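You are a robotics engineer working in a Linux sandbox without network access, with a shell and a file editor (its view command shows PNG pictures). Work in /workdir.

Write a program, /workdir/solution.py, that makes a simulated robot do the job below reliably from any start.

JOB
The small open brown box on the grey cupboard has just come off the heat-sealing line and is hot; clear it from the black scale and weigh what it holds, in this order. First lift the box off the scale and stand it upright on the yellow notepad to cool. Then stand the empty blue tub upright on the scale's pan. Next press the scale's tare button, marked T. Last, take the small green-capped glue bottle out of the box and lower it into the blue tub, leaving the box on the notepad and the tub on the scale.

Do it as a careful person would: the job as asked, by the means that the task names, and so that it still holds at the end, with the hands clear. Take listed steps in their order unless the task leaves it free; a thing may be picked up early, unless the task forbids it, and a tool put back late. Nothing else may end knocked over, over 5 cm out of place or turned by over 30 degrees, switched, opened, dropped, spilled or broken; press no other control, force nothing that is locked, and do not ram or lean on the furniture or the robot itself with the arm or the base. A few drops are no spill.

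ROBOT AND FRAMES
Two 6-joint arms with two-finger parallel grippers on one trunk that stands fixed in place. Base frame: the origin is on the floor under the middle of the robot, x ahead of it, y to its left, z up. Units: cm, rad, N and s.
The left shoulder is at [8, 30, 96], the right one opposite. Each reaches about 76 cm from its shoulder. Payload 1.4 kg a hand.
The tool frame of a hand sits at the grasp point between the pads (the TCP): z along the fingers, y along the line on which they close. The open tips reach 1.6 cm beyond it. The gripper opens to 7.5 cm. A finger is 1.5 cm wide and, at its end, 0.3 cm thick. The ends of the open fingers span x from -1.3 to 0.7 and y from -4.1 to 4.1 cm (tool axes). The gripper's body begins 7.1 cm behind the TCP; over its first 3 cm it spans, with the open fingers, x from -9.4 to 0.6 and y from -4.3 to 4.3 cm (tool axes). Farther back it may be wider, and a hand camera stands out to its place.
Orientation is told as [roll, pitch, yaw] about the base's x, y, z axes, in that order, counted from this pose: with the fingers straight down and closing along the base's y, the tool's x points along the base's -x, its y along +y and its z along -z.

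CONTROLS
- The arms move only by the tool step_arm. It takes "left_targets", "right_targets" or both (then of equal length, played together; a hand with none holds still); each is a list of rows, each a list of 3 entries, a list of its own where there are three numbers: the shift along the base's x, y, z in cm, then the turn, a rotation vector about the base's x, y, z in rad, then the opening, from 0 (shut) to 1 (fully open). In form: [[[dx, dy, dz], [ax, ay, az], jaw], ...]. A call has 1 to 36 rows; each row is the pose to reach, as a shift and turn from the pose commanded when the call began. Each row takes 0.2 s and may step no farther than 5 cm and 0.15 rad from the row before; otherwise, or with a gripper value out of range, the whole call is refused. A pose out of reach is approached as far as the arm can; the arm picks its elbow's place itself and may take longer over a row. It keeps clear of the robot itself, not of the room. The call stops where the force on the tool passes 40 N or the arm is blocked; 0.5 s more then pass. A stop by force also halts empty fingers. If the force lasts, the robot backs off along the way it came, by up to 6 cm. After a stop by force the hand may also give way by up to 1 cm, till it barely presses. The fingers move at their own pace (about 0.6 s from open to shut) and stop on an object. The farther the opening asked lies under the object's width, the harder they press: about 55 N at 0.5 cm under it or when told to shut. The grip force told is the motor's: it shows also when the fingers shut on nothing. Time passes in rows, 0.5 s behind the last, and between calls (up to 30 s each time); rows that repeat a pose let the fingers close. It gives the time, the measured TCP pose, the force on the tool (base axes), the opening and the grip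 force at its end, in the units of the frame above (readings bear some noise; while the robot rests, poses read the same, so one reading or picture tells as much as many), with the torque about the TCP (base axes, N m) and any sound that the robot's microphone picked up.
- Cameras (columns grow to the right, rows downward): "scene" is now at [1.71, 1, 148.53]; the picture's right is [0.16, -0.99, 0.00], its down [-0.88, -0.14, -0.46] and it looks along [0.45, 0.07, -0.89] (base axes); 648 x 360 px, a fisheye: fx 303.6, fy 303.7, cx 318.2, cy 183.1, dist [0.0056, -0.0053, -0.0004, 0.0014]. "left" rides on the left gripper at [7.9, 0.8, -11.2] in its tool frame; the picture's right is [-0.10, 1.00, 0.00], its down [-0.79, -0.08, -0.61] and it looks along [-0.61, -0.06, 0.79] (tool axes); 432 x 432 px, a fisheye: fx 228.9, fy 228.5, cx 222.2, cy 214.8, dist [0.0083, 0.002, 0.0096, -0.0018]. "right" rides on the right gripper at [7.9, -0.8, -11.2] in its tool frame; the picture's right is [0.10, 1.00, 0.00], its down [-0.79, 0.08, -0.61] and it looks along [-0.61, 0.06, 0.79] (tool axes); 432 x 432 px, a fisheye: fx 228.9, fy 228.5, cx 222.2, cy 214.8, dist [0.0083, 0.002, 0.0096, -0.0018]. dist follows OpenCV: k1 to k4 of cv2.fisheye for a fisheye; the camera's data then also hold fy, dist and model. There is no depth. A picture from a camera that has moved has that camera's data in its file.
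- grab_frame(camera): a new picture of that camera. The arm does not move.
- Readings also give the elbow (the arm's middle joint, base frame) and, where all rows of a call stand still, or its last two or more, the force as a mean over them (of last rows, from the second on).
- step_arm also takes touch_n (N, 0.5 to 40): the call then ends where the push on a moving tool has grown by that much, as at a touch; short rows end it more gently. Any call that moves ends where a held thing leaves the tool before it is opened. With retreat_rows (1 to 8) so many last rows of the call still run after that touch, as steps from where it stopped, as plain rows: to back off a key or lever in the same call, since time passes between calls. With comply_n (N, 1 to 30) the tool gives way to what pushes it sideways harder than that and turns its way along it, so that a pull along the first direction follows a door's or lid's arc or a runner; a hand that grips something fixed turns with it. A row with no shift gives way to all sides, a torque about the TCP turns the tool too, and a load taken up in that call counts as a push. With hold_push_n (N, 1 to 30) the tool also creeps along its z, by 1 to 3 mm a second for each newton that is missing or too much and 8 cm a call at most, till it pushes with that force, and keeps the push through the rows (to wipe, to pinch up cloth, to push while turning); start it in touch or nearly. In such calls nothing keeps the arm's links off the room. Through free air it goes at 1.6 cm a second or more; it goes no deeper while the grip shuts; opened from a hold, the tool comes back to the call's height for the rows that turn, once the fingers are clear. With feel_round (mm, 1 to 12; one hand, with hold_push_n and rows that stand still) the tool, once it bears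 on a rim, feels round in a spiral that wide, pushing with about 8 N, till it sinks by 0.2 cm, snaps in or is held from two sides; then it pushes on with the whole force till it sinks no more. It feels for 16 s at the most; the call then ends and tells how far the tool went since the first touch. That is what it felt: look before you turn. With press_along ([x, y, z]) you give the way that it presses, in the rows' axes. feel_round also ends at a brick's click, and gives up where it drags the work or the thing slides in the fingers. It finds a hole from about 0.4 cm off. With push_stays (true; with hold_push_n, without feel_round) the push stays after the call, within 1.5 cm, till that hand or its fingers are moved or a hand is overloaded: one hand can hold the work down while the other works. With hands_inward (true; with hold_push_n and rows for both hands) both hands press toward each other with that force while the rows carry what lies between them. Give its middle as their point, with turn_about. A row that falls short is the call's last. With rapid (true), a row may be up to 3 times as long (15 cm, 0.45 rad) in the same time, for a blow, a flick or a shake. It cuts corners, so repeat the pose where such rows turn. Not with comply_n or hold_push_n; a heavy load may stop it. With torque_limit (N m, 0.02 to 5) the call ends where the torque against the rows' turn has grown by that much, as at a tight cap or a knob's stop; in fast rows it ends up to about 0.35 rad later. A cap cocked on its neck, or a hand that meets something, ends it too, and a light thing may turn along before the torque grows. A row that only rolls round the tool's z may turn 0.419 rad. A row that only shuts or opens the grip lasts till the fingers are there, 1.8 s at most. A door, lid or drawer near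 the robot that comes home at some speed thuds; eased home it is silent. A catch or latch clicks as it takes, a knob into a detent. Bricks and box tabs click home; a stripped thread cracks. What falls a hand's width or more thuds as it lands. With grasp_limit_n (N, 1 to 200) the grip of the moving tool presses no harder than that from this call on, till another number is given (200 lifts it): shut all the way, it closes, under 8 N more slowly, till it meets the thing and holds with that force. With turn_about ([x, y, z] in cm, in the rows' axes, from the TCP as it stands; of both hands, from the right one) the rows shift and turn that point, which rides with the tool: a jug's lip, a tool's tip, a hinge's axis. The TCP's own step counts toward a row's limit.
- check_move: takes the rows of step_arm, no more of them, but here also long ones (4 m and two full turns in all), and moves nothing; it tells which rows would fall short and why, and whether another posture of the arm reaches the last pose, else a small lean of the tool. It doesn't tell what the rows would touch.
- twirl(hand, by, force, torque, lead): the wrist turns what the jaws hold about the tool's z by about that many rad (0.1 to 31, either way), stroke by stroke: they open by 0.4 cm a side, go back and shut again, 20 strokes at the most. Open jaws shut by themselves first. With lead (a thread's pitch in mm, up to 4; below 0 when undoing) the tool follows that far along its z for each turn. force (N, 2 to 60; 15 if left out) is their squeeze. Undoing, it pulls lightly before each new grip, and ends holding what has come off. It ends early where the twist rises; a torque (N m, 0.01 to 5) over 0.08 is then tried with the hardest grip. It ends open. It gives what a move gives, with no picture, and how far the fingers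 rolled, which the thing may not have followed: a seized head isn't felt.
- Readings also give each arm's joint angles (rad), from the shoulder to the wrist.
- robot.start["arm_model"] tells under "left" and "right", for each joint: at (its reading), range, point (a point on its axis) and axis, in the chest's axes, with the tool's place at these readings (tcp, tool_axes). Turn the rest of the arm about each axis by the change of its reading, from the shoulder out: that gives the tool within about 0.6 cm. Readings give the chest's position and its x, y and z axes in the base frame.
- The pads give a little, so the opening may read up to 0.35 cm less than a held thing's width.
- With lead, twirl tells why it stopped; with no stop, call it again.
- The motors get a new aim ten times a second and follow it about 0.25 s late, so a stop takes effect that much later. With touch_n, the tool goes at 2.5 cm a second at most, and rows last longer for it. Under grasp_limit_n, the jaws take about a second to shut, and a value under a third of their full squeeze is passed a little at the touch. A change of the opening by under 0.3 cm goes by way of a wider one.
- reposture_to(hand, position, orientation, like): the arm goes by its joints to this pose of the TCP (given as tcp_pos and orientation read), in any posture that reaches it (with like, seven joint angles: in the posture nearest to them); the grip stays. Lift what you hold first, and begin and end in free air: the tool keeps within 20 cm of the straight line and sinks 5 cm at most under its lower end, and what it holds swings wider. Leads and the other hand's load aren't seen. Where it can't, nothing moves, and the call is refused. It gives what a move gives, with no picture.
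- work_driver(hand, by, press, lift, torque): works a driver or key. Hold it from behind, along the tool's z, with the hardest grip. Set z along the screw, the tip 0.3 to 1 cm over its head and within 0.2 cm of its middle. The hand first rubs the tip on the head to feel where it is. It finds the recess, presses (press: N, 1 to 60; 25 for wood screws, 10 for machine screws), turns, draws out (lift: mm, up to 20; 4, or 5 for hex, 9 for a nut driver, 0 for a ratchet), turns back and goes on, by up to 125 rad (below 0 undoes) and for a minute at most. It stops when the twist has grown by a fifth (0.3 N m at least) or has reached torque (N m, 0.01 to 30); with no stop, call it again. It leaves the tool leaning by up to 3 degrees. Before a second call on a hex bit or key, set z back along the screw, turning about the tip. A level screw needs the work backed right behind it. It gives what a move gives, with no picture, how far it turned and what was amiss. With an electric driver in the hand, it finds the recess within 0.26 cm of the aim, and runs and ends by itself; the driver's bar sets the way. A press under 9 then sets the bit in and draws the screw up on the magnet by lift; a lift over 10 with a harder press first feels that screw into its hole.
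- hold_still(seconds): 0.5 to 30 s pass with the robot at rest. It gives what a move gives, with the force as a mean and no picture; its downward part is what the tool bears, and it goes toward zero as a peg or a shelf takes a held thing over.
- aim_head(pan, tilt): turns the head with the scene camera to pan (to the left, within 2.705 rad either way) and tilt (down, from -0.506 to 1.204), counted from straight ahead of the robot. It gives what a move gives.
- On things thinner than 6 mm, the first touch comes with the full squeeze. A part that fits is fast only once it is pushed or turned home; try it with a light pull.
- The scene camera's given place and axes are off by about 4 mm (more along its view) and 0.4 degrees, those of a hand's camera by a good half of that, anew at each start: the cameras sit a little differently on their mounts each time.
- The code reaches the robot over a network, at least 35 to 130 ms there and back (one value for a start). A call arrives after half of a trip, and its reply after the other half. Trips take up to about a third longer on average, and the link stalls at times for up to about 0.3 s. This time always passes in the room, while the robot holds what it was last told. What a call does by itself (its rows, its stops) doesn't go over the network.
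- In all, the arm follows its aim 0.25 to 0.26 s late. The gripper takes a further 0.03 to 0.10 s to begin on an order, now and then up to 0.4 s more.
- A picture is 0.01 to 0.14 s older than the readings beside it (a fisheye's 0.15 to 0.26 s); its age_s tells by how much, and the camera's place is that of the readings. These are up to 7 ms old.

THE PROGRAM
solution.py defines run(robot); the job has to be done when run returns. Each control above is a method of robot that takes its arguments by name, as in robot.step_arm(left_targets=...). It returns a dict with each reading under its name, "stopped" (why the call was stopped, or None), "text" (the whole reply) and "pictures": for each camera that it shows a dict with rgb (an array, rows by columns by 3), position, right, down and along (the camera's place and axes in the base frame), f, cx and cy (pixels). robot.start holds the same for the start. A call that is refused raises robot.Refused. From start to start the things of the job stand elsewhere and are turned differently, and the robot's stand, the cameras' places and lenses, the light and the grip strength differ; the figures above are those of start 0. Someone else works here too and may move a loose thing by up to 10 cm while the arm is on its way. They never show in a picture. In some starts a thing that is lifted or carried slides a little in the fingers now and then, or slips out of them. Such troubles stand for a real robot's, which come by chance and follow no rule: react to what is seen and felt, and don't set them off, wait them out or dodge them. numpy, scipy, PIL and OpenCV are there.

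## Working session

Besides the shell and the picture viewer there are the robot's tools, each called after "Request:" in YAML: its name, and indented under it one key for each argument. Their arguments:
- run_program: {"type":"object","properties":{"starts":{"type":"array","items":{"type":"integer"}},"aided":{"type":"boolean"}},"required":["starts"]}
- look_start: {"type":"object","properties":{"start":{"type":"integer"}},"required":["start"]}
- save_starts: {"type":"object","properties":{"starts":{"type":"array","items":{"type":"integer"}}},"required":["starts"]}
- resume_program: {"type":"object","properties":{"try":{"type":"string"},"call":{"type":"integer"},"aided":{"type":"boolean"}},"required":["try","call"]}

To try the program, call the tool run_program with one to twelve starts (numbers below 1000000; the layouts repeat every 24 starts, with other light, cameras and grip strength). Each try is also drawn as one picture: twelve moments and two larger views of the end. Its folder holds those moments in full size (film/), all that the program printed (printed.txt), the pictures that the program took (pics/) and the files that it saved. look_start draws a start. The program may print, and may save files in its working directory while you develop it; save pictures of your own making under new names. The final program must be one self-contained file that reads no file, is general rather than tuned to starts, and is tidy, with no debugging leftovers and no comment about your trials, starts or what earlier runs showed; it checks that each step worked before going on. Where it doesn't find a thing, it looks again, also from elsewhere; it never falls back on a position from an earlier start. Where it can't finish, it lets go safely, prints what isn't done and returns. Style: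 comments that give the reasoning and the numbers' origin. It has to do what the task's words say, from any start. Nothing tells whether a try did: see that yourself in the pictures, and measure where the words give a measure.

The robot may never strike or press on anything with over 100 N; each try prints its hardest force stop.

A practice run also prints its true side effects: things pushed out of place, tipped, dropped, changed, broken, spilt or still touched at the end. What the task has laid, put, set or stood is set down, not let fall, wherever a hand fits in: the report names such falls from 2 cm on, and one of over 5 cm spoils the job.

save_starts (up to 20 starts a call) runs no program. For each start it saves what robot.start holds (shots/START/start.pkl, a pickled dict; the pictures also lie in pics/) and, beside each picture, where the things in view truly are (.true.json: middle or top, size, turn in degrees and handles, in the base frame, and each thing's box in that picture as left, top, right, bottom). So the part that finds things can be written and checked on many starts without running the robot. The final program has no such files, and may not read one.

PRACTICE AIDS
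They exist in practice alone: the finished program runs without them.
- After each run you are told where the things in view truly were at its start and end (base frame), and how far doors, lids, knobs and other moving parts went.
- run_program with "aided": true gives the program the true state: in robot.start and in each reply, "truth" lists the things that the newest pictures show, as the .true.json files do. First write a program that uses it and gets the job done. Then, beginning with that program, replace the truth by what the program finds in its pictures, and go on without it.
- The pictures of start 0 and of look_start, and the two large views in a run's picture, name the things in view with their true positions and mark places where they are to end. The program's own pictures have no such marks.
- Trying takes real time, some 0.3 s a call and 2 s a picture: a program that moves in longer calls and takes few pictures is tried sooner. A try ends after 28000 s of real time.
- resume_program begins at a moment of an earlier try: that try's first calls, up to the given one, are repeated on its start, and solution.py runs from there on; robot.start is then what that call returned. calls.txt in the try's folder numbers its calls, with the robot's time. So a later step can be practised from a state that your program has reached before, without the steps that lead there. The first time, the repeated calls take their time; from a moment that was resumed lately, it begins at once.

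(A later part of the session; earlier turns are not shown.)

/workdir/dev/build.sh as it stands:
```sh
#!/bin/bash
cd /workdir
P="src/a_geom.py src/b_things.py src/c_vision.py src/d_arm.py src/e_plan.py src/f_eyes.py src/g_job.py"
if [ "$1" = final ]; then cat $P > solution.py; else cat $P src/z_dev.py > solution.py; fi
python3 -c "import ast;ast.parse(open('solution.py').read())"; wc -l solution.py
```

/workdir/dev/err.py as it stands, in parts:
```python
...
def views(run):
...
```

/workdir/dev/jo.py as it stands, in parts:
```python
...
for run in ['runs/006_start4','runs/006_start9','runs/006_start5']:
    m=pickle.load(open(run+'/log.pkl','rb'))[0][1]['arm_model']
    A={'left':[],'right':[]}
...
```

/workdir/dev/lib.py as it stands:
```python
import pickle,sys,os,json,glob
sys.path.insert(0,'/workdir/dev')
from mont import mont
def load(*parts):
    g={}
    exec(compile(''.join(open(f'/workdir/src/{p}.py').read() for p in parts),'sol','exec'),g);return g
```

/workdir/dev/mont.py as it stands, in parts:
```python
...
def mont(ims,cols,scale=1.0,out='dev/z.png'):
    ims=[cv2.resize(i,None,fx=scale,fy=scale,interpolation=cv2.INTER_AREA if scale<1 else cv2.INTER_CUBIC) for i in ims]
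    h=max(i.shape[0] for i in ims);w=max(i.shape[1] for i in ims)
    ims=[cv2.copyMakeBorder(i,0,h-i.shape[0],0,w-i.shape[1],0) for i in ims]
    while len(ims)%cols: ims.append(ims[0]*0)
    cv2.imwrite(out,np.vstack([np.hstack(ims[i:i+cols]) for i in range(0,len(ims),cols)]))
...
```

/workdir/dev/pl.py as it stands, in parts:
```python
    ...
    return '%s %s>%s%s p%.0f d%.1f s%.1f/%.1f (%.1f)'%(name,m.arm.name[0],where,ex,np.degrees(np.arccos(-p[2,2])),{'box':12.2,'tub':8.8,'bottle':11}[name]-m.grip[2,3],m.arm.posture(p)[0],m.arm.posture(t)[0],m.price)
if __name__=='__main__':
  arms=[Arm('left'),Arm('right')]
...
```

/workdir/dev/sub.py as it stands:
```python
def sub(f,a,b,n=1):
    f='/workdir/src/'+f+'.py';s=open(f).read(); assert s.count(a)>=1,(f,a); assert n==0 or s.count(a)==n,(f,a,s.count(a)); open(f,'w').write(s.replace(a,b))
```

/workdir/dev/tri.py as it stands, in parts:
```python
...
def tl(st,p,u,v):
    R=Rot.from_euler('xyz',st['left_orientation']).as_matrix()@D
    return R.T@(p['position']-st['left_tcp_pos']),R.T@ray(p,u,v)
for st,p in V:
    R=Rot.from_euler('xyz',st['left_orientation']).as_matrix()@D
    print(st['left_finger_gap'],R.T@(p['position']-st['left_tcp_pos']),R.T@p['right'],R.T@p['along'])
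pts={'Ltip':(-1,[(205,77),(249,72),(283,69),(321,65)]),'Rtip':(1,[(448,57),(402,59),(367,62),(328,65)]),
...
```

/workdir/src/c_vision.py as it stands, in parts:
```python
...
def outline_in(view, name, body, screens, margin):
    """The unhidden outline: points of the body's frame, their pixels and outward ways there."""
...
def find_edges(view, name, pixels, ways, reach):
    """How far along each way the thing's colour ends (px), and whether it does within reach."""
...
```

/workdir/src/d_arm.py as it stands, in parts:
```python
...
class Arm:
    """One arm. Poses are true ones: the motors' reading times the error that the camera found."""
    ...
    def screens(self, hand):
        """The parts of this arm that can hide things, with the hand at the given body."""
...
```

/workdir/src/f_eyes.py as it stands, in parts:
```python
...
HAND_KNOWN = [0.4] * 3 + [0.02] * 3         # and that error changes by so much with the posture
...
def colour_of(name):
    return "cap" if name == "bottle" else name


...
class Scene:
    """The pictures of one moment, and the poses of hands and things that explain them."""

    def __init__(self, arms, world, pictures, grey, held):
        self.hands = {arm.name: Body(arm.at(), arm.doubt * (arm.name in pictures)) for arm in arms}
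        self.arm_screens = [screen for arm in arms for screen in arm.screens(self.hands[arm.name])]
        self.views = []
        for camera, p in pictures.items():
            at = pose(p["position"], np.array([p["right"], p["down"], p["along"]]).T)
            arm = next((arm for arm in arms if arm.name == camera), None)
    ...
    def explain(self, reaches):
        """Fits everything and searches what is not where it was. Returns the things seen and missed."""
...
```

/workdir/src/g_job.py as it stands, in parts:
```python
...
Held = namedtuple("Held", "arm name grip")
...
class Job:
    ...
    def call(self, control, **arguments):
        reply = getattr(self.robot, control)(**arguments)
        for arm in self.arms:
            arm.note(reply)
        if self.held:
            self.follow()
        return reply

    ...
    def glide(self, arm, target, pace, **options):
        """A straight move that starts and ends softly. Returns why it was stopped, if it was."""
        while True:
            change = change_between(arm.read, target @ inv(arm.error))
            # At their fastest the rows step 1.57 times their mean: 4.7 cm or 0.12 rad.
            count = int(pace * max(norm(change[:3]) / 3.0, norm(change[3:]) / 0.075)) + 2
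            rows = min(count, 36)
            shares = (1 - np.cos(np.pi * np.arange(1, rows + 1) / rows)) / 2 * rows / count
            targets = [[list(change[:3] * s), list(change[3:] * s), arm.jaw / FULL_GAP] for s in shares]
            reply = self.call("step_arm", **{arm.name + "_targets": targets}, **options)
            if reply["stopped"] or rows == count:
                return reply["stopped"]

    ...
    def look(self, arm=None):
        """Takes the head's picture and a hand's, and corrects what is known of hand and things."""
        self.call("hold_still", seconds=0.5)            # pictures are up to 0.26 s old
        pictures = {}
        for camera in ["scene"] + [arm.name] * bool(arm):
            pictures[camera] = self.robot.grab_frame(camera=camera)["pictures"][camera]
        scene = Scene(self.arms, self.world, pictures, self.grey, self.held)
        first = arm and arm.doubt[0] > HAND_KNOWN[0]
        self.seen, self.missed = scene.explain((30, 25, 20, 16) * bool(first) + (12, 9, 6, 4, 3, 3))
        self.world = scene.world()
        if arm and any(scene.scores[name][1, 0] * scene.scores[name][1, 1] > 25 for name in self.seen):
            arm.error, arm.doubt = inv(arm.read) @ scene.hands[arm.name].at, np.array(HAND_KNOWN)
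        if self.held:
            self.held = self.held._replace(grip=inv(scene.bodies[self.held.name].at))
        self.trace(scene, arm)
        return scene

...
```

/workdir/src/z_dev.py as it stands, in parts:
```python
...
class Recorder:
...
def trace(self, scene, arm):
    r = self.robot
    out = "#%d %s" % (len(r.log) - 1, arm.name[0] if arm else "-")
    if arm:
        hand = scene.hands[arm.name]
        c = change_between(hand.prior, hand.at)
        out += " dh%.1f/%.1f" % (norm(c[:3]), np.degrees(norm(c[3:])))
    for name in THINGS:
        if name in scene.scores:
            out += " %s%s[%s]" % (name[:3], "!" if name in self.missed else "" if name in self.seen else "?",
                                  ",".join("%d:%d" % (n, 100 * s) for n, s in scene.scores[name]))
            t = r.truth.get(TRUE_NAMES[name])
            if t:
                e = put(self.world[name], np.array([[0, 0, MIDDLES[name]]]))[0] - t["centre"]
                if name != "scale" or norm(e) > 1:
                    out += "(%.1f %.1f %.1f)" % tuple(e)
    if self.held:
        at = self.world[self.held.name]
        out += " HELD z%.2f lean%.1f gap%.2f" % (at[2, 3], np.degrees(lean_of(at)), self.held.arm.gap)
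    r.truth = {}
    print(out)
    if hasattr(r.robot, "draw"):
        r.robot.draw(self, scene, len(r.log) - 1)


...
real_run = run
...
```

Request:
run_program:
  starts: [4]
  aided: true

```text
start 4: the program ran to its end; ended at 9 s after 4 calls; force stops 0; side effects: none; picture: runs/007_start4/film.png
truly, at the start (base frame, cm): small open box middle [64.8, -4.1, 89.9], turned 0.0 degrees; notepad middle [62.4, -34.3, 82.4], turned 44.0 degrees; blue tub middle [74.3, 27.1, 86.4], turned 70.0 degrees; kitchen scale pan top [64.8, -4.1, 83.8], turned -90.0 degrees; kitchen scale tare button middle [54.4, -9.6, 83.9], slid to -0.0 (shut 0.0, open 0.2); glue bottle middle [64.8, -4.1, 89.4], turned 0.0 degrees; blue tray top [74.3, 27.1, 82.4], turned 70.0 degrees; crossed-out label middle [57.0, 19.1, 82.1], turned 0.0 degrees; right grey cupboard door middle [47.7, -27.3, 65.0], turned to 0.0 degrees (shut 0.0, open 108.0); shipping label middle [57.0, 13.7, 82.0], turned 0.0 degrees; left grey cupboard door middle [47.7, 27.3, 65.0], turned to 0.0 degrees (shut 0.0, open 108.0); label backing sheet middle [57.0, 11.0, 82.0], turned 0.0 degrees; shipping label middle [57.0, 8.3, 82.0], turned 0.0 degrees; sponge middle [64.5, 50.8, 83.6]; shipping label middle [57.0, 2.9, 82.0], turned 0.0 degrees; kitchen scale middle [63.0, -4.1, 82.9], turned -90.0 degrees
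truly, at the end (base frame, cm): small open box middle [64.8, -4.1, 89.9], turned 0.0 degrees; notepad middle [62.4, -34.3, 82.4], turned 44.0 degrees; blue tub middle [74.3, 27.1, 86.4], turned 70.0 degrees; kitchen scale pan top [64.8, -4.1, 83.8], turned -90.0 degrees; kitchen scale tare button middle [54.4, -9.6, 83.9], slid to -0.0 (shut 0.0, open 0.2); glue bottle middle [64.8, -4.1, 89.4], turned 0.0 degrees; blue tray top [74.3, 27.1, 82.4], turned 70.0 degrees; sponge middle [64.5, 50.8, 83.6]; crossed-out label middle [57.0, 19.1, 82.1], turned 0.0 degrees; right grey cupboard door middle [47.7, -27.3, 65.0], turned to 0.0 degrees (shut 0.0, open 108.0)
truly, parts that move: kitchen scale tare button slides from 0 (shut) to 2 (open) mm: -0 at the start, -0 to -0 on the way, -0 at the end; right grey cupboard door turns from 0 (shut) to 108 (open) degrees: 0 at the start, 0 to 0 on the way, 0 at the end; left grey cupboard door turns from 0 (shut) to 108 (open) degrees: 0 at the start, 0 to 0 on the way, 0 at the end
Traceback (most recent call last):
  File "solution.py", line 1309, in run
    real_run(recorder)
    ~~~~~~~~^^^^^^^^^^
  File "solution.py", line 1237, in run
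    Job(robot).work()
    ~~~~~~~~~~~~~~~^^
  File "solution.py", line 1217, in work
    self.survey()
    ~~~~~~~~~~~^^
  File "solution.py", line 1079, in survey
    self.look()
    ~~~~~~~~~^^
  File "solution.py", line 1059, in look
    for camera in ["scene"] + [arm.name] * bool(arm):
                               ^^^^^^^^
AttributeError: 'NoneType' object has no attribute 'name'
```

```bash
cd /workdir/dev && python3 - <<'E'
from sub import sub
sub('g_job','''["scene"] + [arm.name] * bool(arm)''','''("scene", arm.name) if arm else ("scene",)''')
sub('z_dev','''    recorder = Recorder(robot)
    try:
        real_run(recorder)
    except Exception:
        print(traceback.format_exc())
    if not hasattr(robot, "draw"):
        pickle.dump(recorder.log, open("log.pkl", "wb"))
''','''    recorder = Recorder(robot)
    if hasattr(robot, "draw"):
        return real_run(recorder)
    text = io.StringIO()
    with contextlib.redirect_stdout(text):
        try:
            real_run(recorder)
        except Exception:
            print("CRASH", traceback.format_exc())
    open("trace.txt", "w").write(text.getvalue())
    pickle.dump(recorder.log, open("log.pkl", "wb"))
''')
sub('z_dev','import pickle, traceback, time','import pickle, traceback, time, io, contextlib')
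E
cd ..; dev/build.sh
```

```text
1317 solution.py
```

Request:
run_program:
  starts: [4]
  aided: true

```text
start 4: the program crashed; ended at 9 s after 5 calls; force stops 0; side effects: none; picture: runs/008_start4/film.png
truly, at the start (base frame, cm): small open box middle [64.8, -4.1, 89.9], turned 0.0 degrees; notepad middle [62.4, -34.3, 82.4], turned 44.0 degrees; blue tub middle [74.3, 27.1, 86.4], turned 70.0 degrees; kitchen scale pan top [64.8, -4.1, 83.8], turned -90.0 degrees; kitchen scale tare button middle [54.4, -9.6, 83.9], slid to -0.0 (shut 0.0, open 0.2); glue bottle middle [64.8, -4.1, 89.4], turned 0.0 degrees; blue tray top [74.3, 27.1, 82.4], turned 70.0 degrees; crossed-out label middle [57.0, 19.1, 82.1], turned 0.0 degrees; right grey cupboard door middle [47.7, -27.3, 65.0], turned to 0.0 degrees (shut 0.0, open 108.0); shipping label middle [57.0, 13.7, 82.0], turned 0.0 degrees; left grey cupboard door middle [47.7, 27.3, 65.0], turned to 0.0 degrees (shut 0.0, open 108.0); label backing sheet middle [57.0, 11.0, 82.0], turned 0.0 degrees; shipping label middle [57.0, 8.3, 82.0], turned 0.0 degrees; sponge middle [64.5, 50.8, 83.6]; shipping label middle [57.0, 2.9, 82.0], turned 0.0 degrees; kitchen scale middle [63.0, -4.1, 82.9], turned -90.0 degrees
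truly, at the end (base frame, cm): small open box middle [64.8, -4.1, 89.9], turned 0.0 degrees; notepad middle [62.4, -34.3, 82.4], turned 44.0 degrees; blue tub middle [74.3, 27.1, 86.4], turned 70.0 degrees; kitchen scale pan top [64.8, -4.1, 83.8], turned -90.0 degrees; kitchen scale tare button middle [54.4, -9.6, 83.9], slid to -0.0 (shut 0.0, open 0.2); glue bottle middle [64.8, -4.1, 89.4], turned 0.0 degrees; blue tray top [74.3, 27.1, 82.4], turned 70.0 degrees; sponge middle [64.5, 50.8, 83.6]; crossed-out label middle [57.0, 19.1, 82.1], turned 0.0 degrees; right grey cupboard door middle [47.7, -27.3, 65.0], turned to 0.0 degrees (shut 0.0, open 108.0)
truly, parts that move: kitchen scale tare button slides from 0 (shut) to 2 (open) mm: -0 at the start, -0 to -0 on the way, -0 at the end; right grey cupboard door turns from 0 (shut) to 108 (open) degrees: 0 at the start, 0 to 0 on the way, 0 at the end; left grey cupboard door turns from 0 (shut) to 108 (open) degrees: 0 at the start, 0 to 0 on the way, 0 at the end
#5 - sca[48:100] pad[107:99](0.8 -0.2 0.0) box[48:93](0.9 0.0 -0.0) tub[54:100](1.0 0.2 0.0) bot[15:100]
Traceback (most recent call last):
  File "solution.py", line 1309, in run
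    return real_run(recorder)
  File "solution.py", line 1237, in run
    Job(robot).work()
    ~~~~~~~~~~~~~~~^^
  File "solution.py", line 1217, in work
    self.survey()
    ~~~~~~~~~~~^^
  File "solution.py", line 1079, in survey
    self.look()
    ~~~~~~~~~^^
  File "solution.py", line 1069, in look
    self.trace(scene, arm)
    ~~~~~~~~~~^^^^^^^^^^^^
  File "solution.py", line 1292, in trace
    r.robot.draw(self, scene, len(r.log) - 1)
    ~~~~~~~~~~~~^^^^^^^^^^^^^^^^^^^^^^^^^^^^^
TypeError: Robot.__getattr__.<locals>.call() takes 0 positional arguments but 3 were given
```

```bash
cd /workdir; cat $(ls -d runs/*_start4 | tail -1)/trace.txt
```

```text
cat: runs/008_start4/trace.txt: No such file or directory
```

```bash
cd /workdir/dev && python3 - <<'E'
from sub import sub
sub('z_dev','hasattr(r.robot, "draw")','hasattr(type(r.robot), "draw")')
sub('z_dev','hasattr(robot, "draw")','hasattr(type(robot), "draw")')
sub('z_dev','''    r.truth = {}
''','''    r.truth = {}
    r.looks.append((len(r.log) - 1, scene.before))
''')
sub('z_dev','self.truth, self.last = {}, robot.start','self.truth, self.last, self.looks = {}, robot.start, []')
sub('z_dev','''    pickle.dump(recorder.log, open("log.pkl", "wb"))
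''','''    for name, arguments, reply in recorder.log:
        reply.pop("text", None) if not reply.get("stopped") else None
    pickle.dump((recorder.log, recorder.looks), open("log.pkl", "wb"))
''')
sub('z_dev','''Job.trace, Job.say = trace, say
''','''Job.trace, Job.say = trace, say
scene_init = Scene.__init__


def kept_init(self, arms, world, pictures, grey, held):
    self.before = ([dict(vars(a)) for a in arms], dict(world), list(pictures), dict(grey), held and (held.arm.name, held.name, held.grip))
    scene_init(self, arms, world, pictures, grey, held)


Scene.__init__ = kept_init
''')
E
cat > see.py <<'E'
"""see.py RUN call... : redoes the looks that ended at these calls and draws them"""
from lib import *
import cv2
globals().update(load('a_geom','b_things','c_vision','d_arm','e_plan','f_eyes','g_job'))
np.set_printoptions(precision=2,suppress=True,linewidth=200)
def rundir(r): return r if os.path.isdir(r) else sorted(glob.glob(f'/workdir/runs/*_start{r}'))[-1]
_c={}
def logs(run):
    run=rundir(run)
    if run not in _c: _c.clear();_c[run]=pickle.load(open(run+'/log.pkl','rb'))
    return _c[run]
def scene_of(run,call):
    log,looks=logs(run)
    av,world,cams,grey,held=dict(looks)[call]
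    arms=[Arm('left'),Arm('right')]
    for a,v in zip(arms,av): vars(a).update(v)
    pics={c:log[call-len(cams)+1+i][2]['pictures'][c] for i,c in enumerate(cams)}
    held=held and Held(arms[held[0]=='right'],held[1],held[2])
    truth={t['name']:t for i in range(len(cams)) for t in log[call-i][2].get('truth',[])}
    return Scene(arms,world,pics,dict(grey),held),arms,cams,truth
def draw(sc,v,s=1.5,crop=None):
    im=cv2.resize((255*(v.rgb[:,:,::-1]/255)**.7).astype(np.uint8),None,fx=s,fy=s,interpolation=cv2.INTER_CUBIC)
    for n,b in sc.bodies.items():
        for shape in shapes_of(n):
            pts,px,w=outline_in(v,shape,b,sc.screens(),.25)
            if len(px)<4: continue
            o,f=find_edges(v,shape,px,w,3)
            for p,ok in zip(px,f&(abs(o)<1.5)): cv2.circle(im,tuple(np.round(((p+.5)*s-.5)*4).astype(int)),3,(0,255,0) if ok else (0,0,255),-1,cv2.LINE_AA,2)
    if v.width==432: return im[:int(300*s)][::-1,::-1].copy()
    return im
try: shapes_of
except NameError: shapes_of=lambda n:[colour_of(n)]
def redo(run,call):
    sc,arms,cams,truth=scene_of(run,call)
    first=len(cams)>1 and arms[cams[1]=='right'].doubt[0]>HAND_KNOWN[0]
    seen_,missed=sc.explain((30,25,20,16)*bool(first)+(12,9,6,4,3,3))
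    return sc,seen_,missed,truth
if __name__=='__main__':
    ims=[]
    for c in sys.argv[2:]:
        which=c[-1] if c[-1] in 'sh' else 'sh';call=int(c.rstrip('sh'))
        sc,seen_,missed,truth=redo(sys.argv[1],call)
        print(call,' '.join('%s%s[%s]'%(n[:3],'!' if n in missed else '' if n in seen_ else '?',','.join('%d:%d'%(a,100*b) for a,b in s)) for n,s in sc.scores.items()))
        for v in sc.views:
            if v.width==432 and 'h' in which: i=draw(sc,v,1.2)
            elif v.width!=432 and 's' in which: i=draw(sc,v,2.0)[190:550,400:918].copy()
            else: continue
            cv2.putText(i,str(call),(3,14),0,.5,(0,255,255),1);ims.append(i)
    mont(ims,min(3,len(ims)),1,'/workdir/dev/z.png')
E
cd ..; dev/build.sh
```

```text
1329 solution.py
```

Request:
run_program:
  starts: [4]
  aided: true

```text
start 4: the program ran to its end; ended at 370 s after 255 calls; force stops 0; side effects: blue tray is still touched; small open box was let fall 3 cm into its place; picture: runs/009_start4/film.png
truly, at the start (base frame, cm): small open box middle [64.8, -4.1, 89.9], turned 0.0 degrees; notepad middle [62.4, -34.3, 82.4], turned 44.0 degrees; blue tub middle [74.3, 27.1, 86.4], turned 70.0 degrees; kitchen scale pan top [64.8, -4.1, 83.8], turned -90.0 degrees; kitchen scale tare button middle [54.4, -9.6, 83.9], slid to -0.0 (shut 0.0, open 0.2); glue bottle middle [64.8, -4.1, 89.4], turned 0.0 degrees; blue tray top [74.3, 27.1, 82.4], turned 70.0 degrees; crossed-out label middle [57.0, 19.1, 82.1], turned 0.0 degrees; right grey cupboard door middle [47.7, -27.3, 65.0], turned to 0.0 degrees (shut 0.0, open 108.0); shipping label middle [57.0, 13.7, 82.0], turned 0.0 degrees; left grey cupboard door middle [47.7, 27.3,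 65.0], turned to 0.0 degrees (shut 0.0, open 108.0); label backing sheet middle [57.0, 11.0, 82.0], turned 0.0 degrees; shipping label middle [57.0, 8.3, 82.0], turned 0.0 degrees; sponge middle [64.5, 50.8, 83.6]; shipping label middle [57.0, 2.9, 82.0], turned 0.0 degrees; kitchen scale middle [63.0, -4.1, 82.9], turned -90.0 degrees
truly, at the end (base frame, cm): small open box middle [63.2, -33.6, 88.9], turned -64.0 degrees; notepad middle [62.4, -34.3, 82.4], turned 44.0 degrees; blue tub middle [33.3, 44.2, 105.1], turned -9.0 degrees; kitchen scale pan top [64.8, -4.1, 83.8], turned -90.0 degrees; kitchen scale tare button middle [54.4, -9.6, 83.9], slid to -0.0 (shut 0.0, open 0.2); glue bottle middle [63.2, -33.6, 88.4], turned -64.0 degrees; blue tray top [32.8, 44.4, 101.1], turned -9.0 degrees; lid middle [63.2, -33.6, 92.9], turned -64.0 degrees; sponge middle [64.5, 50.8, 83.6]; crossed-out label middle [57.0, 19.1, 82.1], turned 0.0 degrees
truly, parts that move: kitchen scale tare button slides from 0 (shut) to 2 (open) mm: -0 at the start, -0 to -0 on the way, -0 at the end; right grey cupboard door turns from 0 (shut) to 108 (open) degrees: 0 at the start, 0 to 0 on the way, 0 at the end; left grey cupboard door turns from 0 (shut) to 108 (open) degrees: 0 at the start, 0 to 0 on the way, 0 at the end
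```

```bash
cd /workdir; cat $(ls -d runs/*_start4 | tail -1)/trace.txt
```

```text
#5 - sca[48:100] pad[107:99](0.8 -0.2 0.0) box[48:93](0.9 0.0 -0.0) tub[54:100](1.0 0.2 0.0) bot[15:100]
#9 l dh1.1/3.3 sca[47:100,22:100] pad[107:98,97:95](1.0 -0.4 0.0) box[61:93,74:98](0.9 0.0 -0.0) tub[0:0,83:100](0.9 0.1 0.0) bot[15:100,10:100](1.0 -0.0 0.0)
#12 l dh0.0/0.1 sca[47:100,22:100] pad[106:98,97:96](1.1 -0.4 0.0) box[61:93,74:98](0.9 -0.0 -0.0) tub[0:0,83:100](0.8 0.1 0.0) bot[15:100,10:100](1.0 -0.0 -0.0)
#17 r dh1.3/3.5 sca[47:100,23:100] pad[55:92,110:99](1.0 -0.4 0.0) box[48:85,72:83](1.0 -0.1 -0.0) tub[54:100,36:100](1.0 0.2 0.0) bot[15:100,13:92](1.1 -0.1 -0.0)
#20 r dh0.2/0.3 sca[47:100,22:100] pad[54:98,110:100](1.1 -0.5 0.0) box[48:81,71:87](1.0 0.0 -0.0) tub[54:100,38:100](1.0 0.2 0.0) bot[15:100,13:100](1.0 -0.0 -0.0)
#23 - sca[48:100] pad[107:99](0.9 -0.2 0.0) box[48:91](0.9 0.0 -0.0) tub[54:100](1.0 0.2 0.0) bot[15:100]
#28 r dh0.8/2.8 sca[30:96,70:97] pad[23:95,79:100](0.7 -0.2 0.0) box[32:84,114:80](0.9 -0.1 -0.0) tub[54:100,67:88](1.0 0.2 0.0) bot[8:100,23:100](1.0 -0.1 0.0)
PLAN box right > [ 63.1 -34.5  82.8] gap 2.2 pitch 52 yaw -1 grip [-1.5 -4.  10.2] span 46.5/46.5 price 2.4
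#32 r dh0.5/0.3 sca[35:100,62:100] pad[7:85,64:100](1.2 -0.5 0.0) box[27:92,142:92](0.9 -0.1 0.0) tub[54:100,47:100](1.0 0.2 -0.0) bot[0:0,17:64](-0.1 -0.1 -0.0)
#38 r dh0.1/0.2 sca[30:100,65:100] pad[7:100,67:100](1.1 -0.5 0.0) box[17:41,144:97](1.1 0.2 0.0) tub[54:100,41:100](1.0 0.2 0.0) bot[5:40,8:62](-0.7 0.1 0.0)
#44 r dh0.1/0.2 sca[29:100,62:100] pad[11:90,61:98](1.0 -0.5 0.0) box![17:23,145:93](1.1 0.2 -0.0) tub[54:100,44:100](1.0 0.2 0.0) bot![5:40,14:35](-0.7 0.1 0.0)
Setback: the box is not where it was
#50 - sca[48:100] pad[106:99](1.1 -0.5 0.0) box[48:93](0.9 0.0 -0.0) tub[54:100](1.0 0.2 0.0) bot[15:100]
#55 r dh0.5/0.2 sca[28:92,69:89] pad[31:90,90:100](1.0 -0.1 0.0) box[45:95,113:70](0.9 -0.2 -0.0) tub[54:100,69:88](1.0 0.2 0.0) bot[15:100,22:95](1.0 0.0 0.0)
PLAN box right > [ 63.4 -34.4  82.8] gap 2.2 pitch 56 yaw -2 grip [-0.5 -4.  10.2] span 45.7/46.0 price 2.4
#59 r dh0.4/0.2 sca[33:100,57:100] pad[0:0,57:100](1.1 -0.5 0.0) box[29:86,149:98](1.0 0.0 0.0) tub[54:100,36:100](1.0 0.2 0.0) bot![5:100,11:27](1.0 0.0 -0.0)
#65 r dh0.2/0.2 sca[30:100,56:100] pad[0:0,53:100](1.2 -0.5 0.0) box![17:23,149:95](1.0 0.0 -0.0) tub[54:100,39:100](1.0 0.2 0.0) bot[6:100,0:0](0.8 -0.1 0.0)
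Setback: the box is not where it was
#71 - sca[48:100] pad[106:98](1.1 -0.4 0.0) box[48:89](0.9 0.0 -0.0) tub[54:100](1.0 0.2 0.0) bot[15:100]
#76 r dh0.5/0.4 sca[29:93,67:91] pad[32:75,87:98](1.0 -0.1 0.0) box[46:93,113:71](0.9 -0.1 -0.0) tub[54:100,66:92](1.0 0.2 0.0) bot[15:100,23:100](1.0 0.0 0.0)
PLAN box right > [ 63.4 -34.4  82.8] gap 2.2 pitch 56 yaw -1 grip [-0.5 -4.  10.2] span 45.8/46.0 price 2.4
#80 r dh0.4/0.2 sca[34:100,58:100] pad[0:0,58:100](1.1 -0.5 0.0) box[29:86,152:97](1.0 -0.0 0.0) tub[54:100,41:100](1.0 0.2 0.0) bot?[0:0,7:0](1.0 0.0 -0.0)
#86 r dh0.2/0.2 sca[31:100,52:100] pad[6:83,52:100](1.1 -0.4 0.0) box![17:23,151:94](1.0 -0.0 -0.0) tub[54:100,38:100](1.0 0.2 0.0) bot![7:100,9:0](1.0 0.0 0.0)
Setback: the box is not where it was
#90 - sca[48:100] pad[107:98](1.0 -0.3 0.0) box[48:87](0.9 -0.0 -0.0) tub[54:100](1.0 0.2 0.0) bot[15:100]
#95 r dh0.5/0.4 sca[29:93,67:94] pad[33:100,86:100](0.9 -0.1 0.0) box[45:95,113:69](0.8 -0.1 -0.0) tub[54:100,69:85](1.0 0.2 0.0) bot[15:100,23:100](0.9 0.1 0.0)
PLAN box right > [ 63.3 -34.4  82.8] gap 2.2 pitch 56 yaw -1 grip [-0.5 -4.  10.2] span 45.7/45.9 price 2.4
#99 r dh0.5/0.4 sca[35:100,52:100] pad[4:75,53:100](1.2 -0.4 0.0) box[28:89,154:92](0.9 -0.1 0.0) tub[54:100,41:100](1.0 0.2 -0.0) bot![4:100,17:11](0.9 0.1 -0.0)
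#105 r dh0.1/0.2 sca[32:100,53:100] pad[4:100,56:100](1.2 -0.6 0.0) box[30:60,151:96](1.0 0.1 0.0) tub[54:100,37:100](1.0 0.2 0.0) bot[6:100,0:0](0.7 -0.0 0.0)
#110 r dh0.0/0.3 sca[29:100,53:100] pad[6:100,50:100](1.2 -0.5 0.0) box![19:21,150:96](1.0 0.1 -0.0) tub[54:100,39:100](1.0 0.2 0.0) bot[7:100,0:0](0.8 -0.1 0.0)
Setback: the box is not where it was
#116 - sca[48:100] pad[106:98](1.1 -0.4 0.0) box[48:91](0.9 0.0 -0.0) tub[54:100](1.0 0.2 0.0) bot[15:100]
#121 r dh0.6/0.3 sca[32:100,67:79] pad[32:84,87:98](1.0 -0.1 0.0) box[47:93,114:71](0.9 -0.1 -0.0) tub[54:100,66:92](1.0 0.2 0.0) bot[15:100,24:100](1.0 0.0 0.0)
PLAN box right > [ 63.4 -34.4  82.8] gap 2.2 pitch 56 yaw -2 grip [-0.5 -4.  10.2] span 45.8/46.0 price 2.5
#125 r dh0.4/0.1 sca[34:100,55:100] pad[0:0,57:100](1.1 -0.4 0.0) box[29:89,149:97](1.0 -0.0 0.0) tub[54:100,39:100](1.0 0.2 0.0) bot![5:100,13:15](1.0 0.0 -0.0)
#131 r dh0.2/0.2 sca[33:100,53:100] pad[4:75,52:100](1.1 -0.5 0.0) box[16:62,150:98](1.2 0.2 0.0) tub[54:100,37:100](1.0 0.2 0.0) bot[6:100,0:0](0.8 -0.1 0.0)
#137 r dh0.1/0.1 sca[34:100,49:100] pad[6:66,50:100](1.1 -0.5 0.0) box[16:68,149:96](1.1 0.1 0.0) tub[54:100,36:100](1.0 0.2 -0.0) bot![6:100,13:30](0.8 -0.1 0.0)
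#144 r dh0.2/0.1 sca[37:100,57:100] pad![10:0,45:100](1.1 -0.5 0.0) box[29:93,178:66](0.9 -0.1 0.0) tub[54:100,0:0](1.0 0.2 0.0) bot?[4:100,0:0](0.8 -0.1 0.0)
#152 r dh0.1/0.3 sca[34:100,60:100] pad[0:0,47:76](-4.9 -0.2 0.0) box[39:94,228:65](1.0 -0.2 -0.1) tub[54:100,4:100](1.0 0.2 0.0) bot?[4:100,0:0](0.9 -0.0 0.0) HELD z84.65 lean0.9 gap0.19
#157 r dh0.0/0.4 sca[61:100,0:0] pad[57:96,72:84](0.8 -0.1 0.0) box![14:21,228:96](0.4 -1.3 -0.8) tub[54:100,0:0](1.0 0.2 0.0) bot?[0:0,0:0](0.4 -1.4 -0.7) HELD z84.98 lean0.5 gap0.19
Setback: the box is not in the hand
#164 - sca[61:100] pad[78:98](1.1 -0.5 0.0) box[46:100](0.7 -0.2 -0.0) tub[54:100](1.0 0.2 0.0) bot[14:100](-0.9 0.6 2.3)
#169 l dh0.3/1.0 sca[61:100,47:100](1.0 0.1 0.0) pad[79:97,32:96](0.9 -0.3 0.0) box![46:100,20:15](0.7 -0.2 -0.0) tub[34:100,157:100](0.8 0.0 0.0) bot[14:100,0:0](0.6 -0.1 0.1)
PLAN tub left > [65.8 -4.  83.8] gap 2.2 pitch 64 yaw -16 grip [-6.2 -0.5  8. ] span 48.4/47.9 price 5.0
#173 l dh0.1/0.5 sca![61:100,31:3](1.0 0.1 0.0) pad[78:98,15:60](1.1 -0.5 0.0) box[46:100,0:0](0.7 -0.2 -0.0) tub![13:0,133:36](9.0 -5.2 0.0) bot[14:100,0:0](0.7 -0.2 0.1)
Setback: the tub is not where it was
#177 - sca[61:100] pad[79:100](0.8 -0.2 0.0) box[46:100](0.7 -0.2 -0.0) tub[55:100](1.0 0.3 0.0) bot[14:100](0.7 -0.2 0.1)
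#182 l dh0.3/1.3 sca[61:100,0:0] pad[79:100,0:0](0.8 -0.1 0.0) box[46:100,0:0](0.7 -0.2 -0.0) tub[12:66,153:77](-0.1 0.6 0.0) bot[14:100,0:0](0.7 -0.3 0.1)
PLAN tub left > [65.8 -4.1 83.8] gap 2.2 pitch 64 yaw 66 grip [-0.5  3.6  7.2] span 47.3/47.8 price 3.5
#186 l dh0.2/1.0 sca[61:100,0:0] pad[78:98,0:0](1.1 -0.5 0.0) box[46:100,0:0](0.7 -0.2 -0.0) tub[5:100,195:85](0.2 0.5 -0.0) bot[14:100,0:0](0.7 -0.3 0.1)
#192 l dh0.2/1.5 sca[61:100,0:0] pad[78:97,0:0](1.1 -0.5 0.0) box[46:100,0:0](0.7 -0.2 -0.0) tub[5:100,213:74](0.4 0.4 0.0) bot[14:100,0:0](0.7 -0.3 0.1)
#198 l dh0.1/0.2 sca[61:100,0:0] pad[78:98,0:0](1.0 -0.4 0.0) box[46:100,0:0](0.7 -0.2 -0.0) tub[4:100,210:77](0.5 0.3 0.0) bot[14:100,0:0](0.7 -0.3 0.1)
#205 l dh0.2/1.2 sca[61:100,0:0] pad[79:98,0:0](0.8 -0.1 0.0) box[46:100,0:0](0.7 -0.2 -0.0) tub[4:100,250:78](0.6 0.3 -0.0) bot[14:100,0:0](0.7 -0.2 0.1)
#213 l dh0.0/0.0 sca[61:100,0:0] pad[79:97,0:0](1.0 -0.4 0.0) box[46:100,0:0](0.7 -0.2 -0.0) tub![0:0,227:13](3.5 -0.5 1.1) bot[14:100,0:0](0.7 -0.3 0.1) HELD z83.11 lean0.6 gap0.01
Setback: the tub is not in the hand
#218 - sca[61:100] pad[79:100](0.8 -0.2 0.0) box[46:100](0.7 -0.2 -0.0) tub[55:100](0.9 0.3 -0.0) bot[14:100](0.7 -0.2 0.1)
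#223 l dh0.5/1.0 sca[61:100,0:0] pad[78:98,0:0](1.1 -0.5 0.0) box[46:100,0:0](0.7 -0.2 -0.0) tub[15:100,145:77](0.6 0.1 0.0) bot[14:100,0:0](0.7 -0.3 0.1)
PLAN tub left > [65.8 -4.1 83.8] gap 2.2 pitch 64 yaw 57 grip [-0.5  3.6  7.2] span 42.4/48.2 price 3.5
#227 l dh0.2/0.7 sca[61:100,0:0] pad[78:98,0:0](1.1 -0.5 0.0) box[46:100,0:0](0.7 -0.2 -0.0) tub[6:100,203:74](0.8 -0.1 0.0) bot[14:100,0:0](0.7 -0.3 0.1)
#234 l dh0.2/0.9 sca[61:100,0:0] pad[78:97,0:0](1.0 -0.4 0.0) box[46:100,0:0](0.7 -0.2 -0.0) tub[4:100,232:92](1.0 0.1 -0.0) bot[14:100,0:0](0.7 -0.3 0.1)
#242 l dh0.0/0.0 sca[61:100,0:0] pad[78:98,0:0](1.1 -0.5 0.0) box[46:100,0:0](0.7 -0.2 -0.0) tub![0:0,155:14](3.3 -1.4 -0.3) bot[14:100,0:0](0.7 -0.3 0.1) HELD z81.75 lean3.0 gap0.00
Setback: the tub is not in the hand
#249 - sca[61:100] pad[79:100](0.8 -0.1 0.0) box[46:100](0.7 -0.2 -0.0) tub![56:0](29.6 -10.7 -18.7) bot[14:100](0.7 -0.2 0.1)
Setback: not seen: tub
#251 - sca[61:100] pad[79:98](0.9 -0.3 0.0) box[46:100](0.7 -0.2 -0.0) tub![56:0](29.6 -10.7 -18.7) bot[14:100](0.7 -0.2 0.1)
Setback: not seen: tub
#253 - sca[61:100] pad[79:98](0.9 -0.3 0.0) box[46:100](0.7 -0.2 -0.0) tub![56:0](29.7 -10.7 -18.7) bot[14:100](0.7 -0.2 0.1)
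Setback: not seen: tub
#255 - sca[61:100] pad[79:98](0.9 -0.3 0.0) box[46:100](0.7 -0.2 -0.0) tub![56:0](29.7 -10.7 -18.7) bot[14:100](0.7 -0.2 0.1)
Setback: not seen: tub
```

```bash
cd /workdir; time python3 dev/see.py 4 44 144h 152 157 173 182h 213 242h
```

```text
44 sca[29:100,62:100] pad[11:90,61:98] tub[54:100,44:100] box![17:23,145:93] bot![5:40,14:35]
144 sca[37:100,57:100] tub[54:100,0:0] box[29:93,178:66] bot?[4:100,0:0] pad![10:0,45:100]
152 sca[34:100,60:100] tub[54:100,4:100] box[39:94,228:65] bot?[4:100,0:0] pad[0:0,47:76]
157 sca[61:100,0:0] tub[54:100,0:0] box![14:21,228:96] bot?[0:0,0:0] pad[57:96,72:84]
173 bot[14:100,0:0] pad[78:98,15:60] box[46:100,0:0] sca![61:100,31:3] tub![13:0,133:36]
182 bot[14:100,0:0] pad[79:100,0:0] box[46:100,0:0] sca[61:100,0:0] tub[12:66,153:77]
213 bot[14:100,0:0] pad[79:97,0:0] box[46:100,0:0] sca[61:100,0:0] tub![0:0,227:13]
242 bot[14:100,0:0] pad[78:98,0:0] box[46:100,0:0] sca[61:100,0:0] tub![0:0,155:14]
real	0m19.402s
user	0m14.126s
sys	0m0.789s
```

View /workdir/dev/z.png

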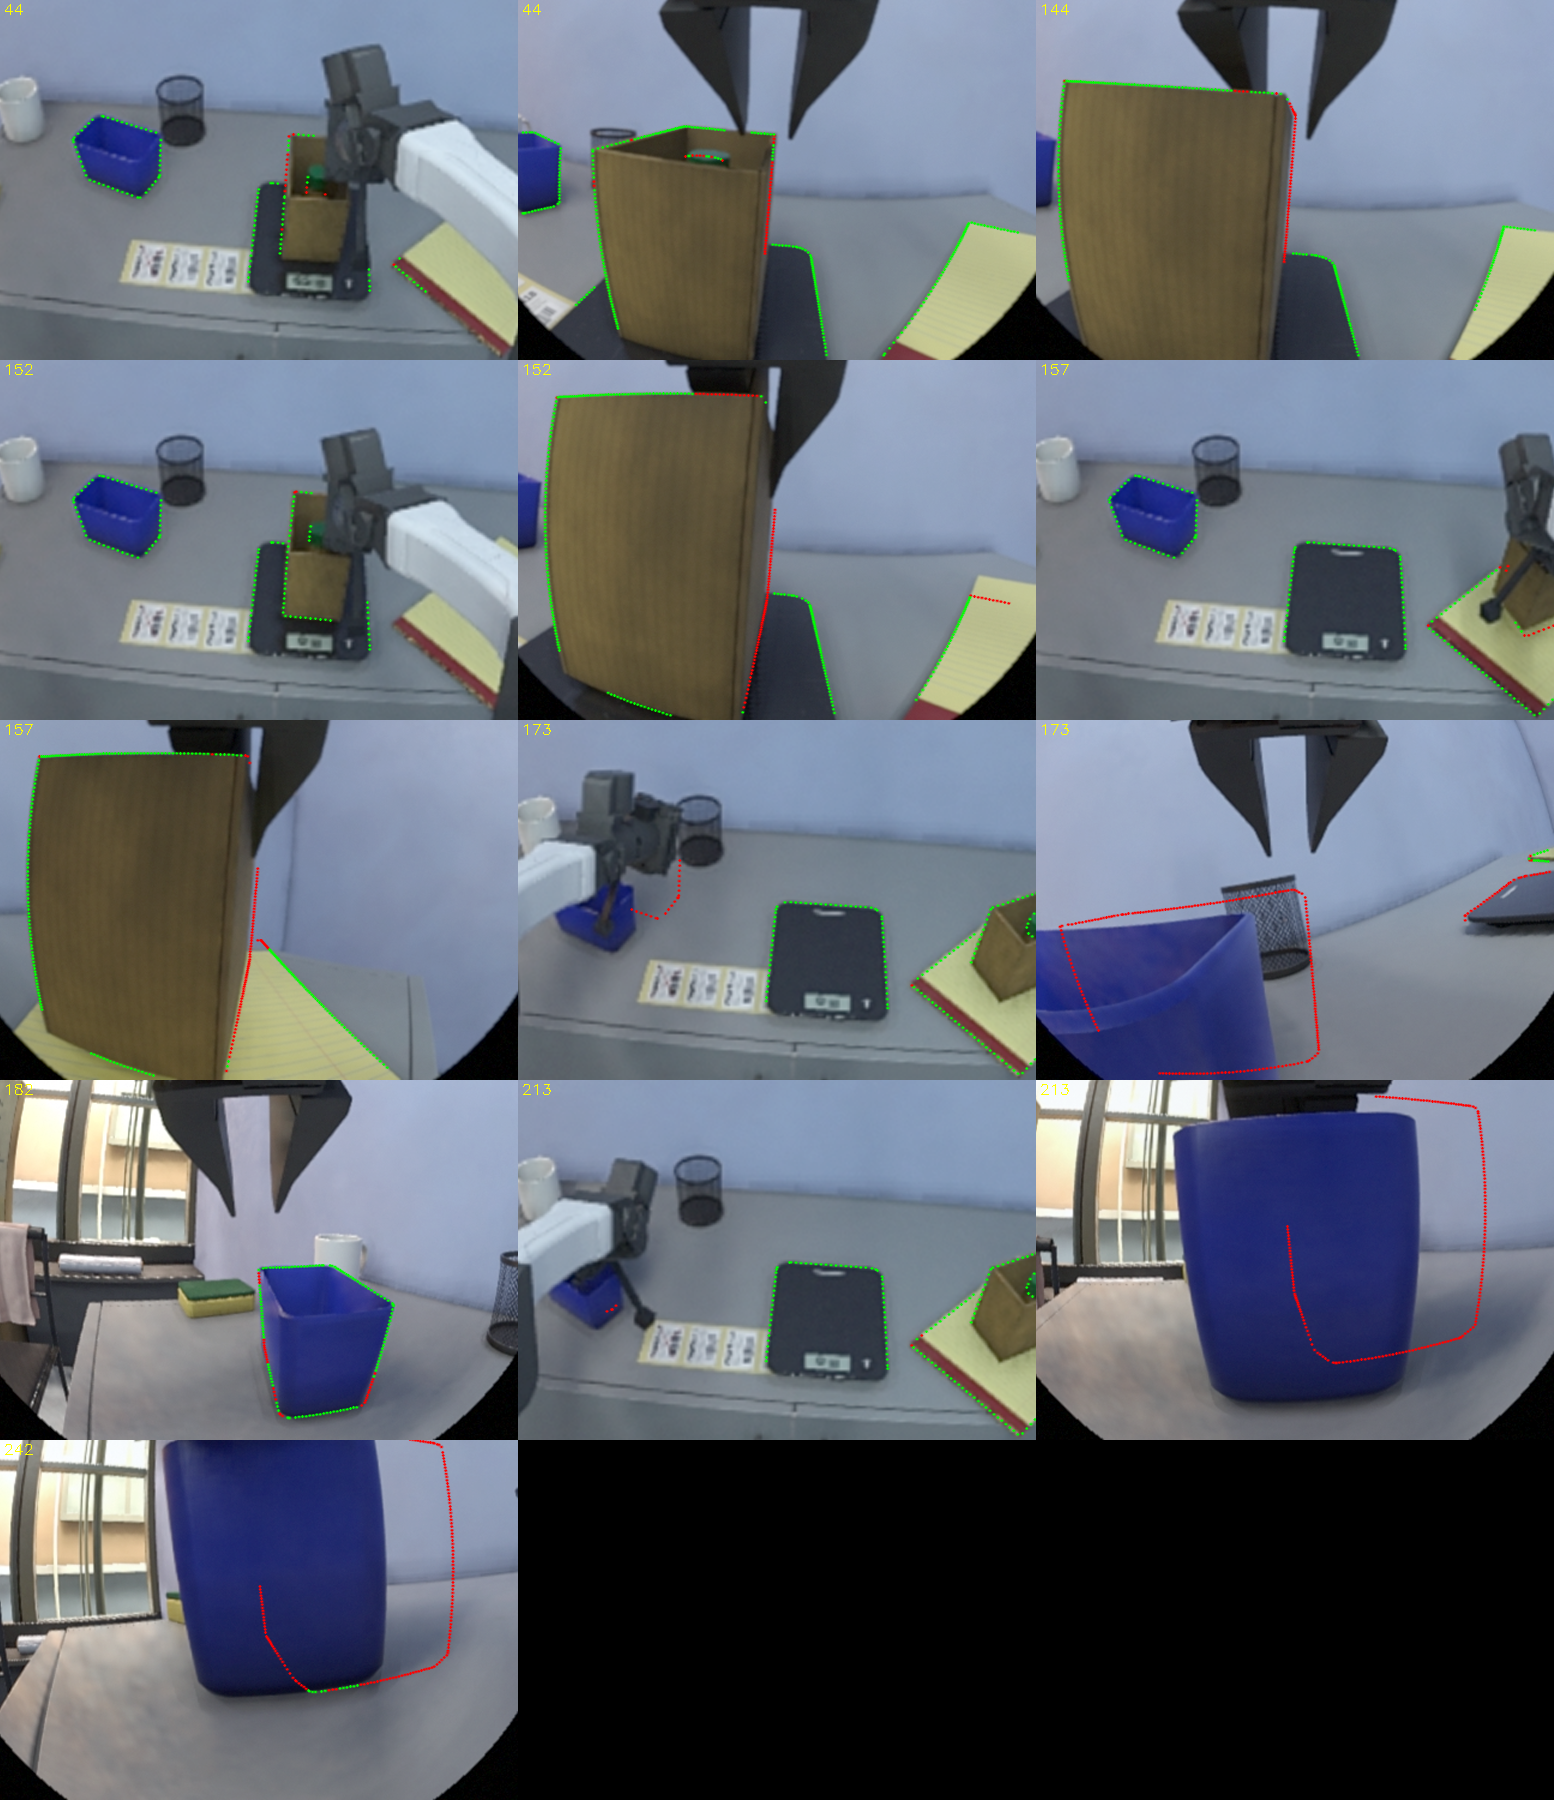

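```bash
cd /workdir; python3 - <<'E'
import sys;sys.path.insert(0,'dev')
from see import *
log,looks=logs('4')
for i,(n,a,r) in enumerate(log):
    if 165<i<250:
        if n=='grab_frame':
            t=[t for t in r['truth'] if t['name']=='blue tub']
            if t and a['camera']=='left':print(i,'tub',t[0]['centre'],t[0]['yaw'],t[0]['tilt'])
        elif n=='step_arm' and 'left_targets' in a and 197<i<216 or 234<i<247 and n=='step_arm': print(i,n,len(a['left_targets']),r['left_tcp_pos'],r['left_finger_gap'],r['left_finger_force'],r['left_contact_force'])
ims=[]
for c in (169,173,186,192,198,205,213,227,234):
    sc=scene_of('4',c)[0];i=draw(sc,sc.views[1],1.2);cv2.putText(i,str(c),(3,14),0,.5,(0,255,255),1);ims.append(i)
mont(ims,3)
E
```

```text
169 tub [74.3, 27.1, 86.4] 70.0 0
173 tub [66.1, 32.3, 86.4] 68.0 0
182 tub [66.1, 32.3, 86.4] 68.0 0
186 tub [66.1, 32.3, 86.4] 68.0 0
192 tub [66.1, 32.3, 86.4] 68.0 0
198 tub [66.1, 32.3, 86.4] 68.0 0
199 step_arm 5 [62.78, 32.35, 92.65] 2.17 0.1 [0.7, -1.1, -1.3]
200 step_arm 2 [62.79, 32.47, 92.67] 2.17 0.1 [2.4, -0.7, 0.3]
201 step_arm 2 [62.85, 32.43, 92.93] 2.17 0.0 [-2.2, 1.4, -2.0]
202 step_arm 14 [64.46, 34.24, 91.24] 2.19 0.1 [0.1, -1.8, 2.9]
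205 tub [66.0, 32.4, 86.4] 68.0 0
206 step_arm 11 [63.58, 34.69, 88.01] 2.1 0.0 [-7.2, 0.9, 0.6]
207 step_arm 4 [63.49, 34.56, 88.02] 2.1 0.1 [-4.7, 1.3, 0.8]
208 step_arm 4 [63.57, 34.53, 88.21] 2.1 0.1 [7.6, -2.9, -0.6]
209 step_arm 5 [63.57, 34.57, 88.19] 0.01 40.5 [1.3, -1.3, -0.2]
210 step_arm 7 [63.57, 34.6, 89.32] 0.01 40.9 [-0.5, -0.8, -2.6]
213 tub [63.1, 33.2, 86.4] 60.0 0
214 step_arm 9 [63.57, 34.6, 89.4] 3.6 0.1 [-0.5, 0.6, -2.6]
215 step_arm 9 [62.45, 31.97, 94.15] 3.6 0.1 [7.4, -1.2, -0.8]
223 tub [63.1, 33.3, 86.4] 60.0 0
227 tub [63.1, 33.3, 86.4] 60.0 0
234 tub [63.1, 33.3, 86.4] 60.0 0
235 step_arm 10 [61.43, 35.48, 89.53] 2.21 0.0 [-4.2, -0.7, 5.1]
236 step_arm 5 [61.47, 35.6, 89.46] 2.21 0.1 [-5.6, 0.6, 6.5]
237 step_arm 4 [61.53, 35.72, 89.44] 2.21 0.0 [-3.9, -0.5, 8.1]
238 step_arm 5 [60.27, 35.96, 87.01] 0.0 40.5 [-4.2, 0.1, 2.9]
239 step_arm 7 [59.49, 36.08, 86.95] 0.0 40.5 [-1.0, 0.0, -0.6]
242 tub [60.0, 34.9, 86.4] 50.0 0
243 step_arm 9 [59.52, 36.04, 86.91] 2.09 0.0 [0.4, -0.1, -0.3]
244 step_arm 11 [57.2, 33.06, 91.45] 2.09 0.1 [1.1, 0.5, -4.5]
245 step_arm 2 [56.74, 32.94, 93.06] 2.09 0.1 [0.4, 0.7, -4.6]
246 step_arm 15 [34.28, 43.97, 107.84] 2.09 0.1 [-1.3, -2.5, -3.6]
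```

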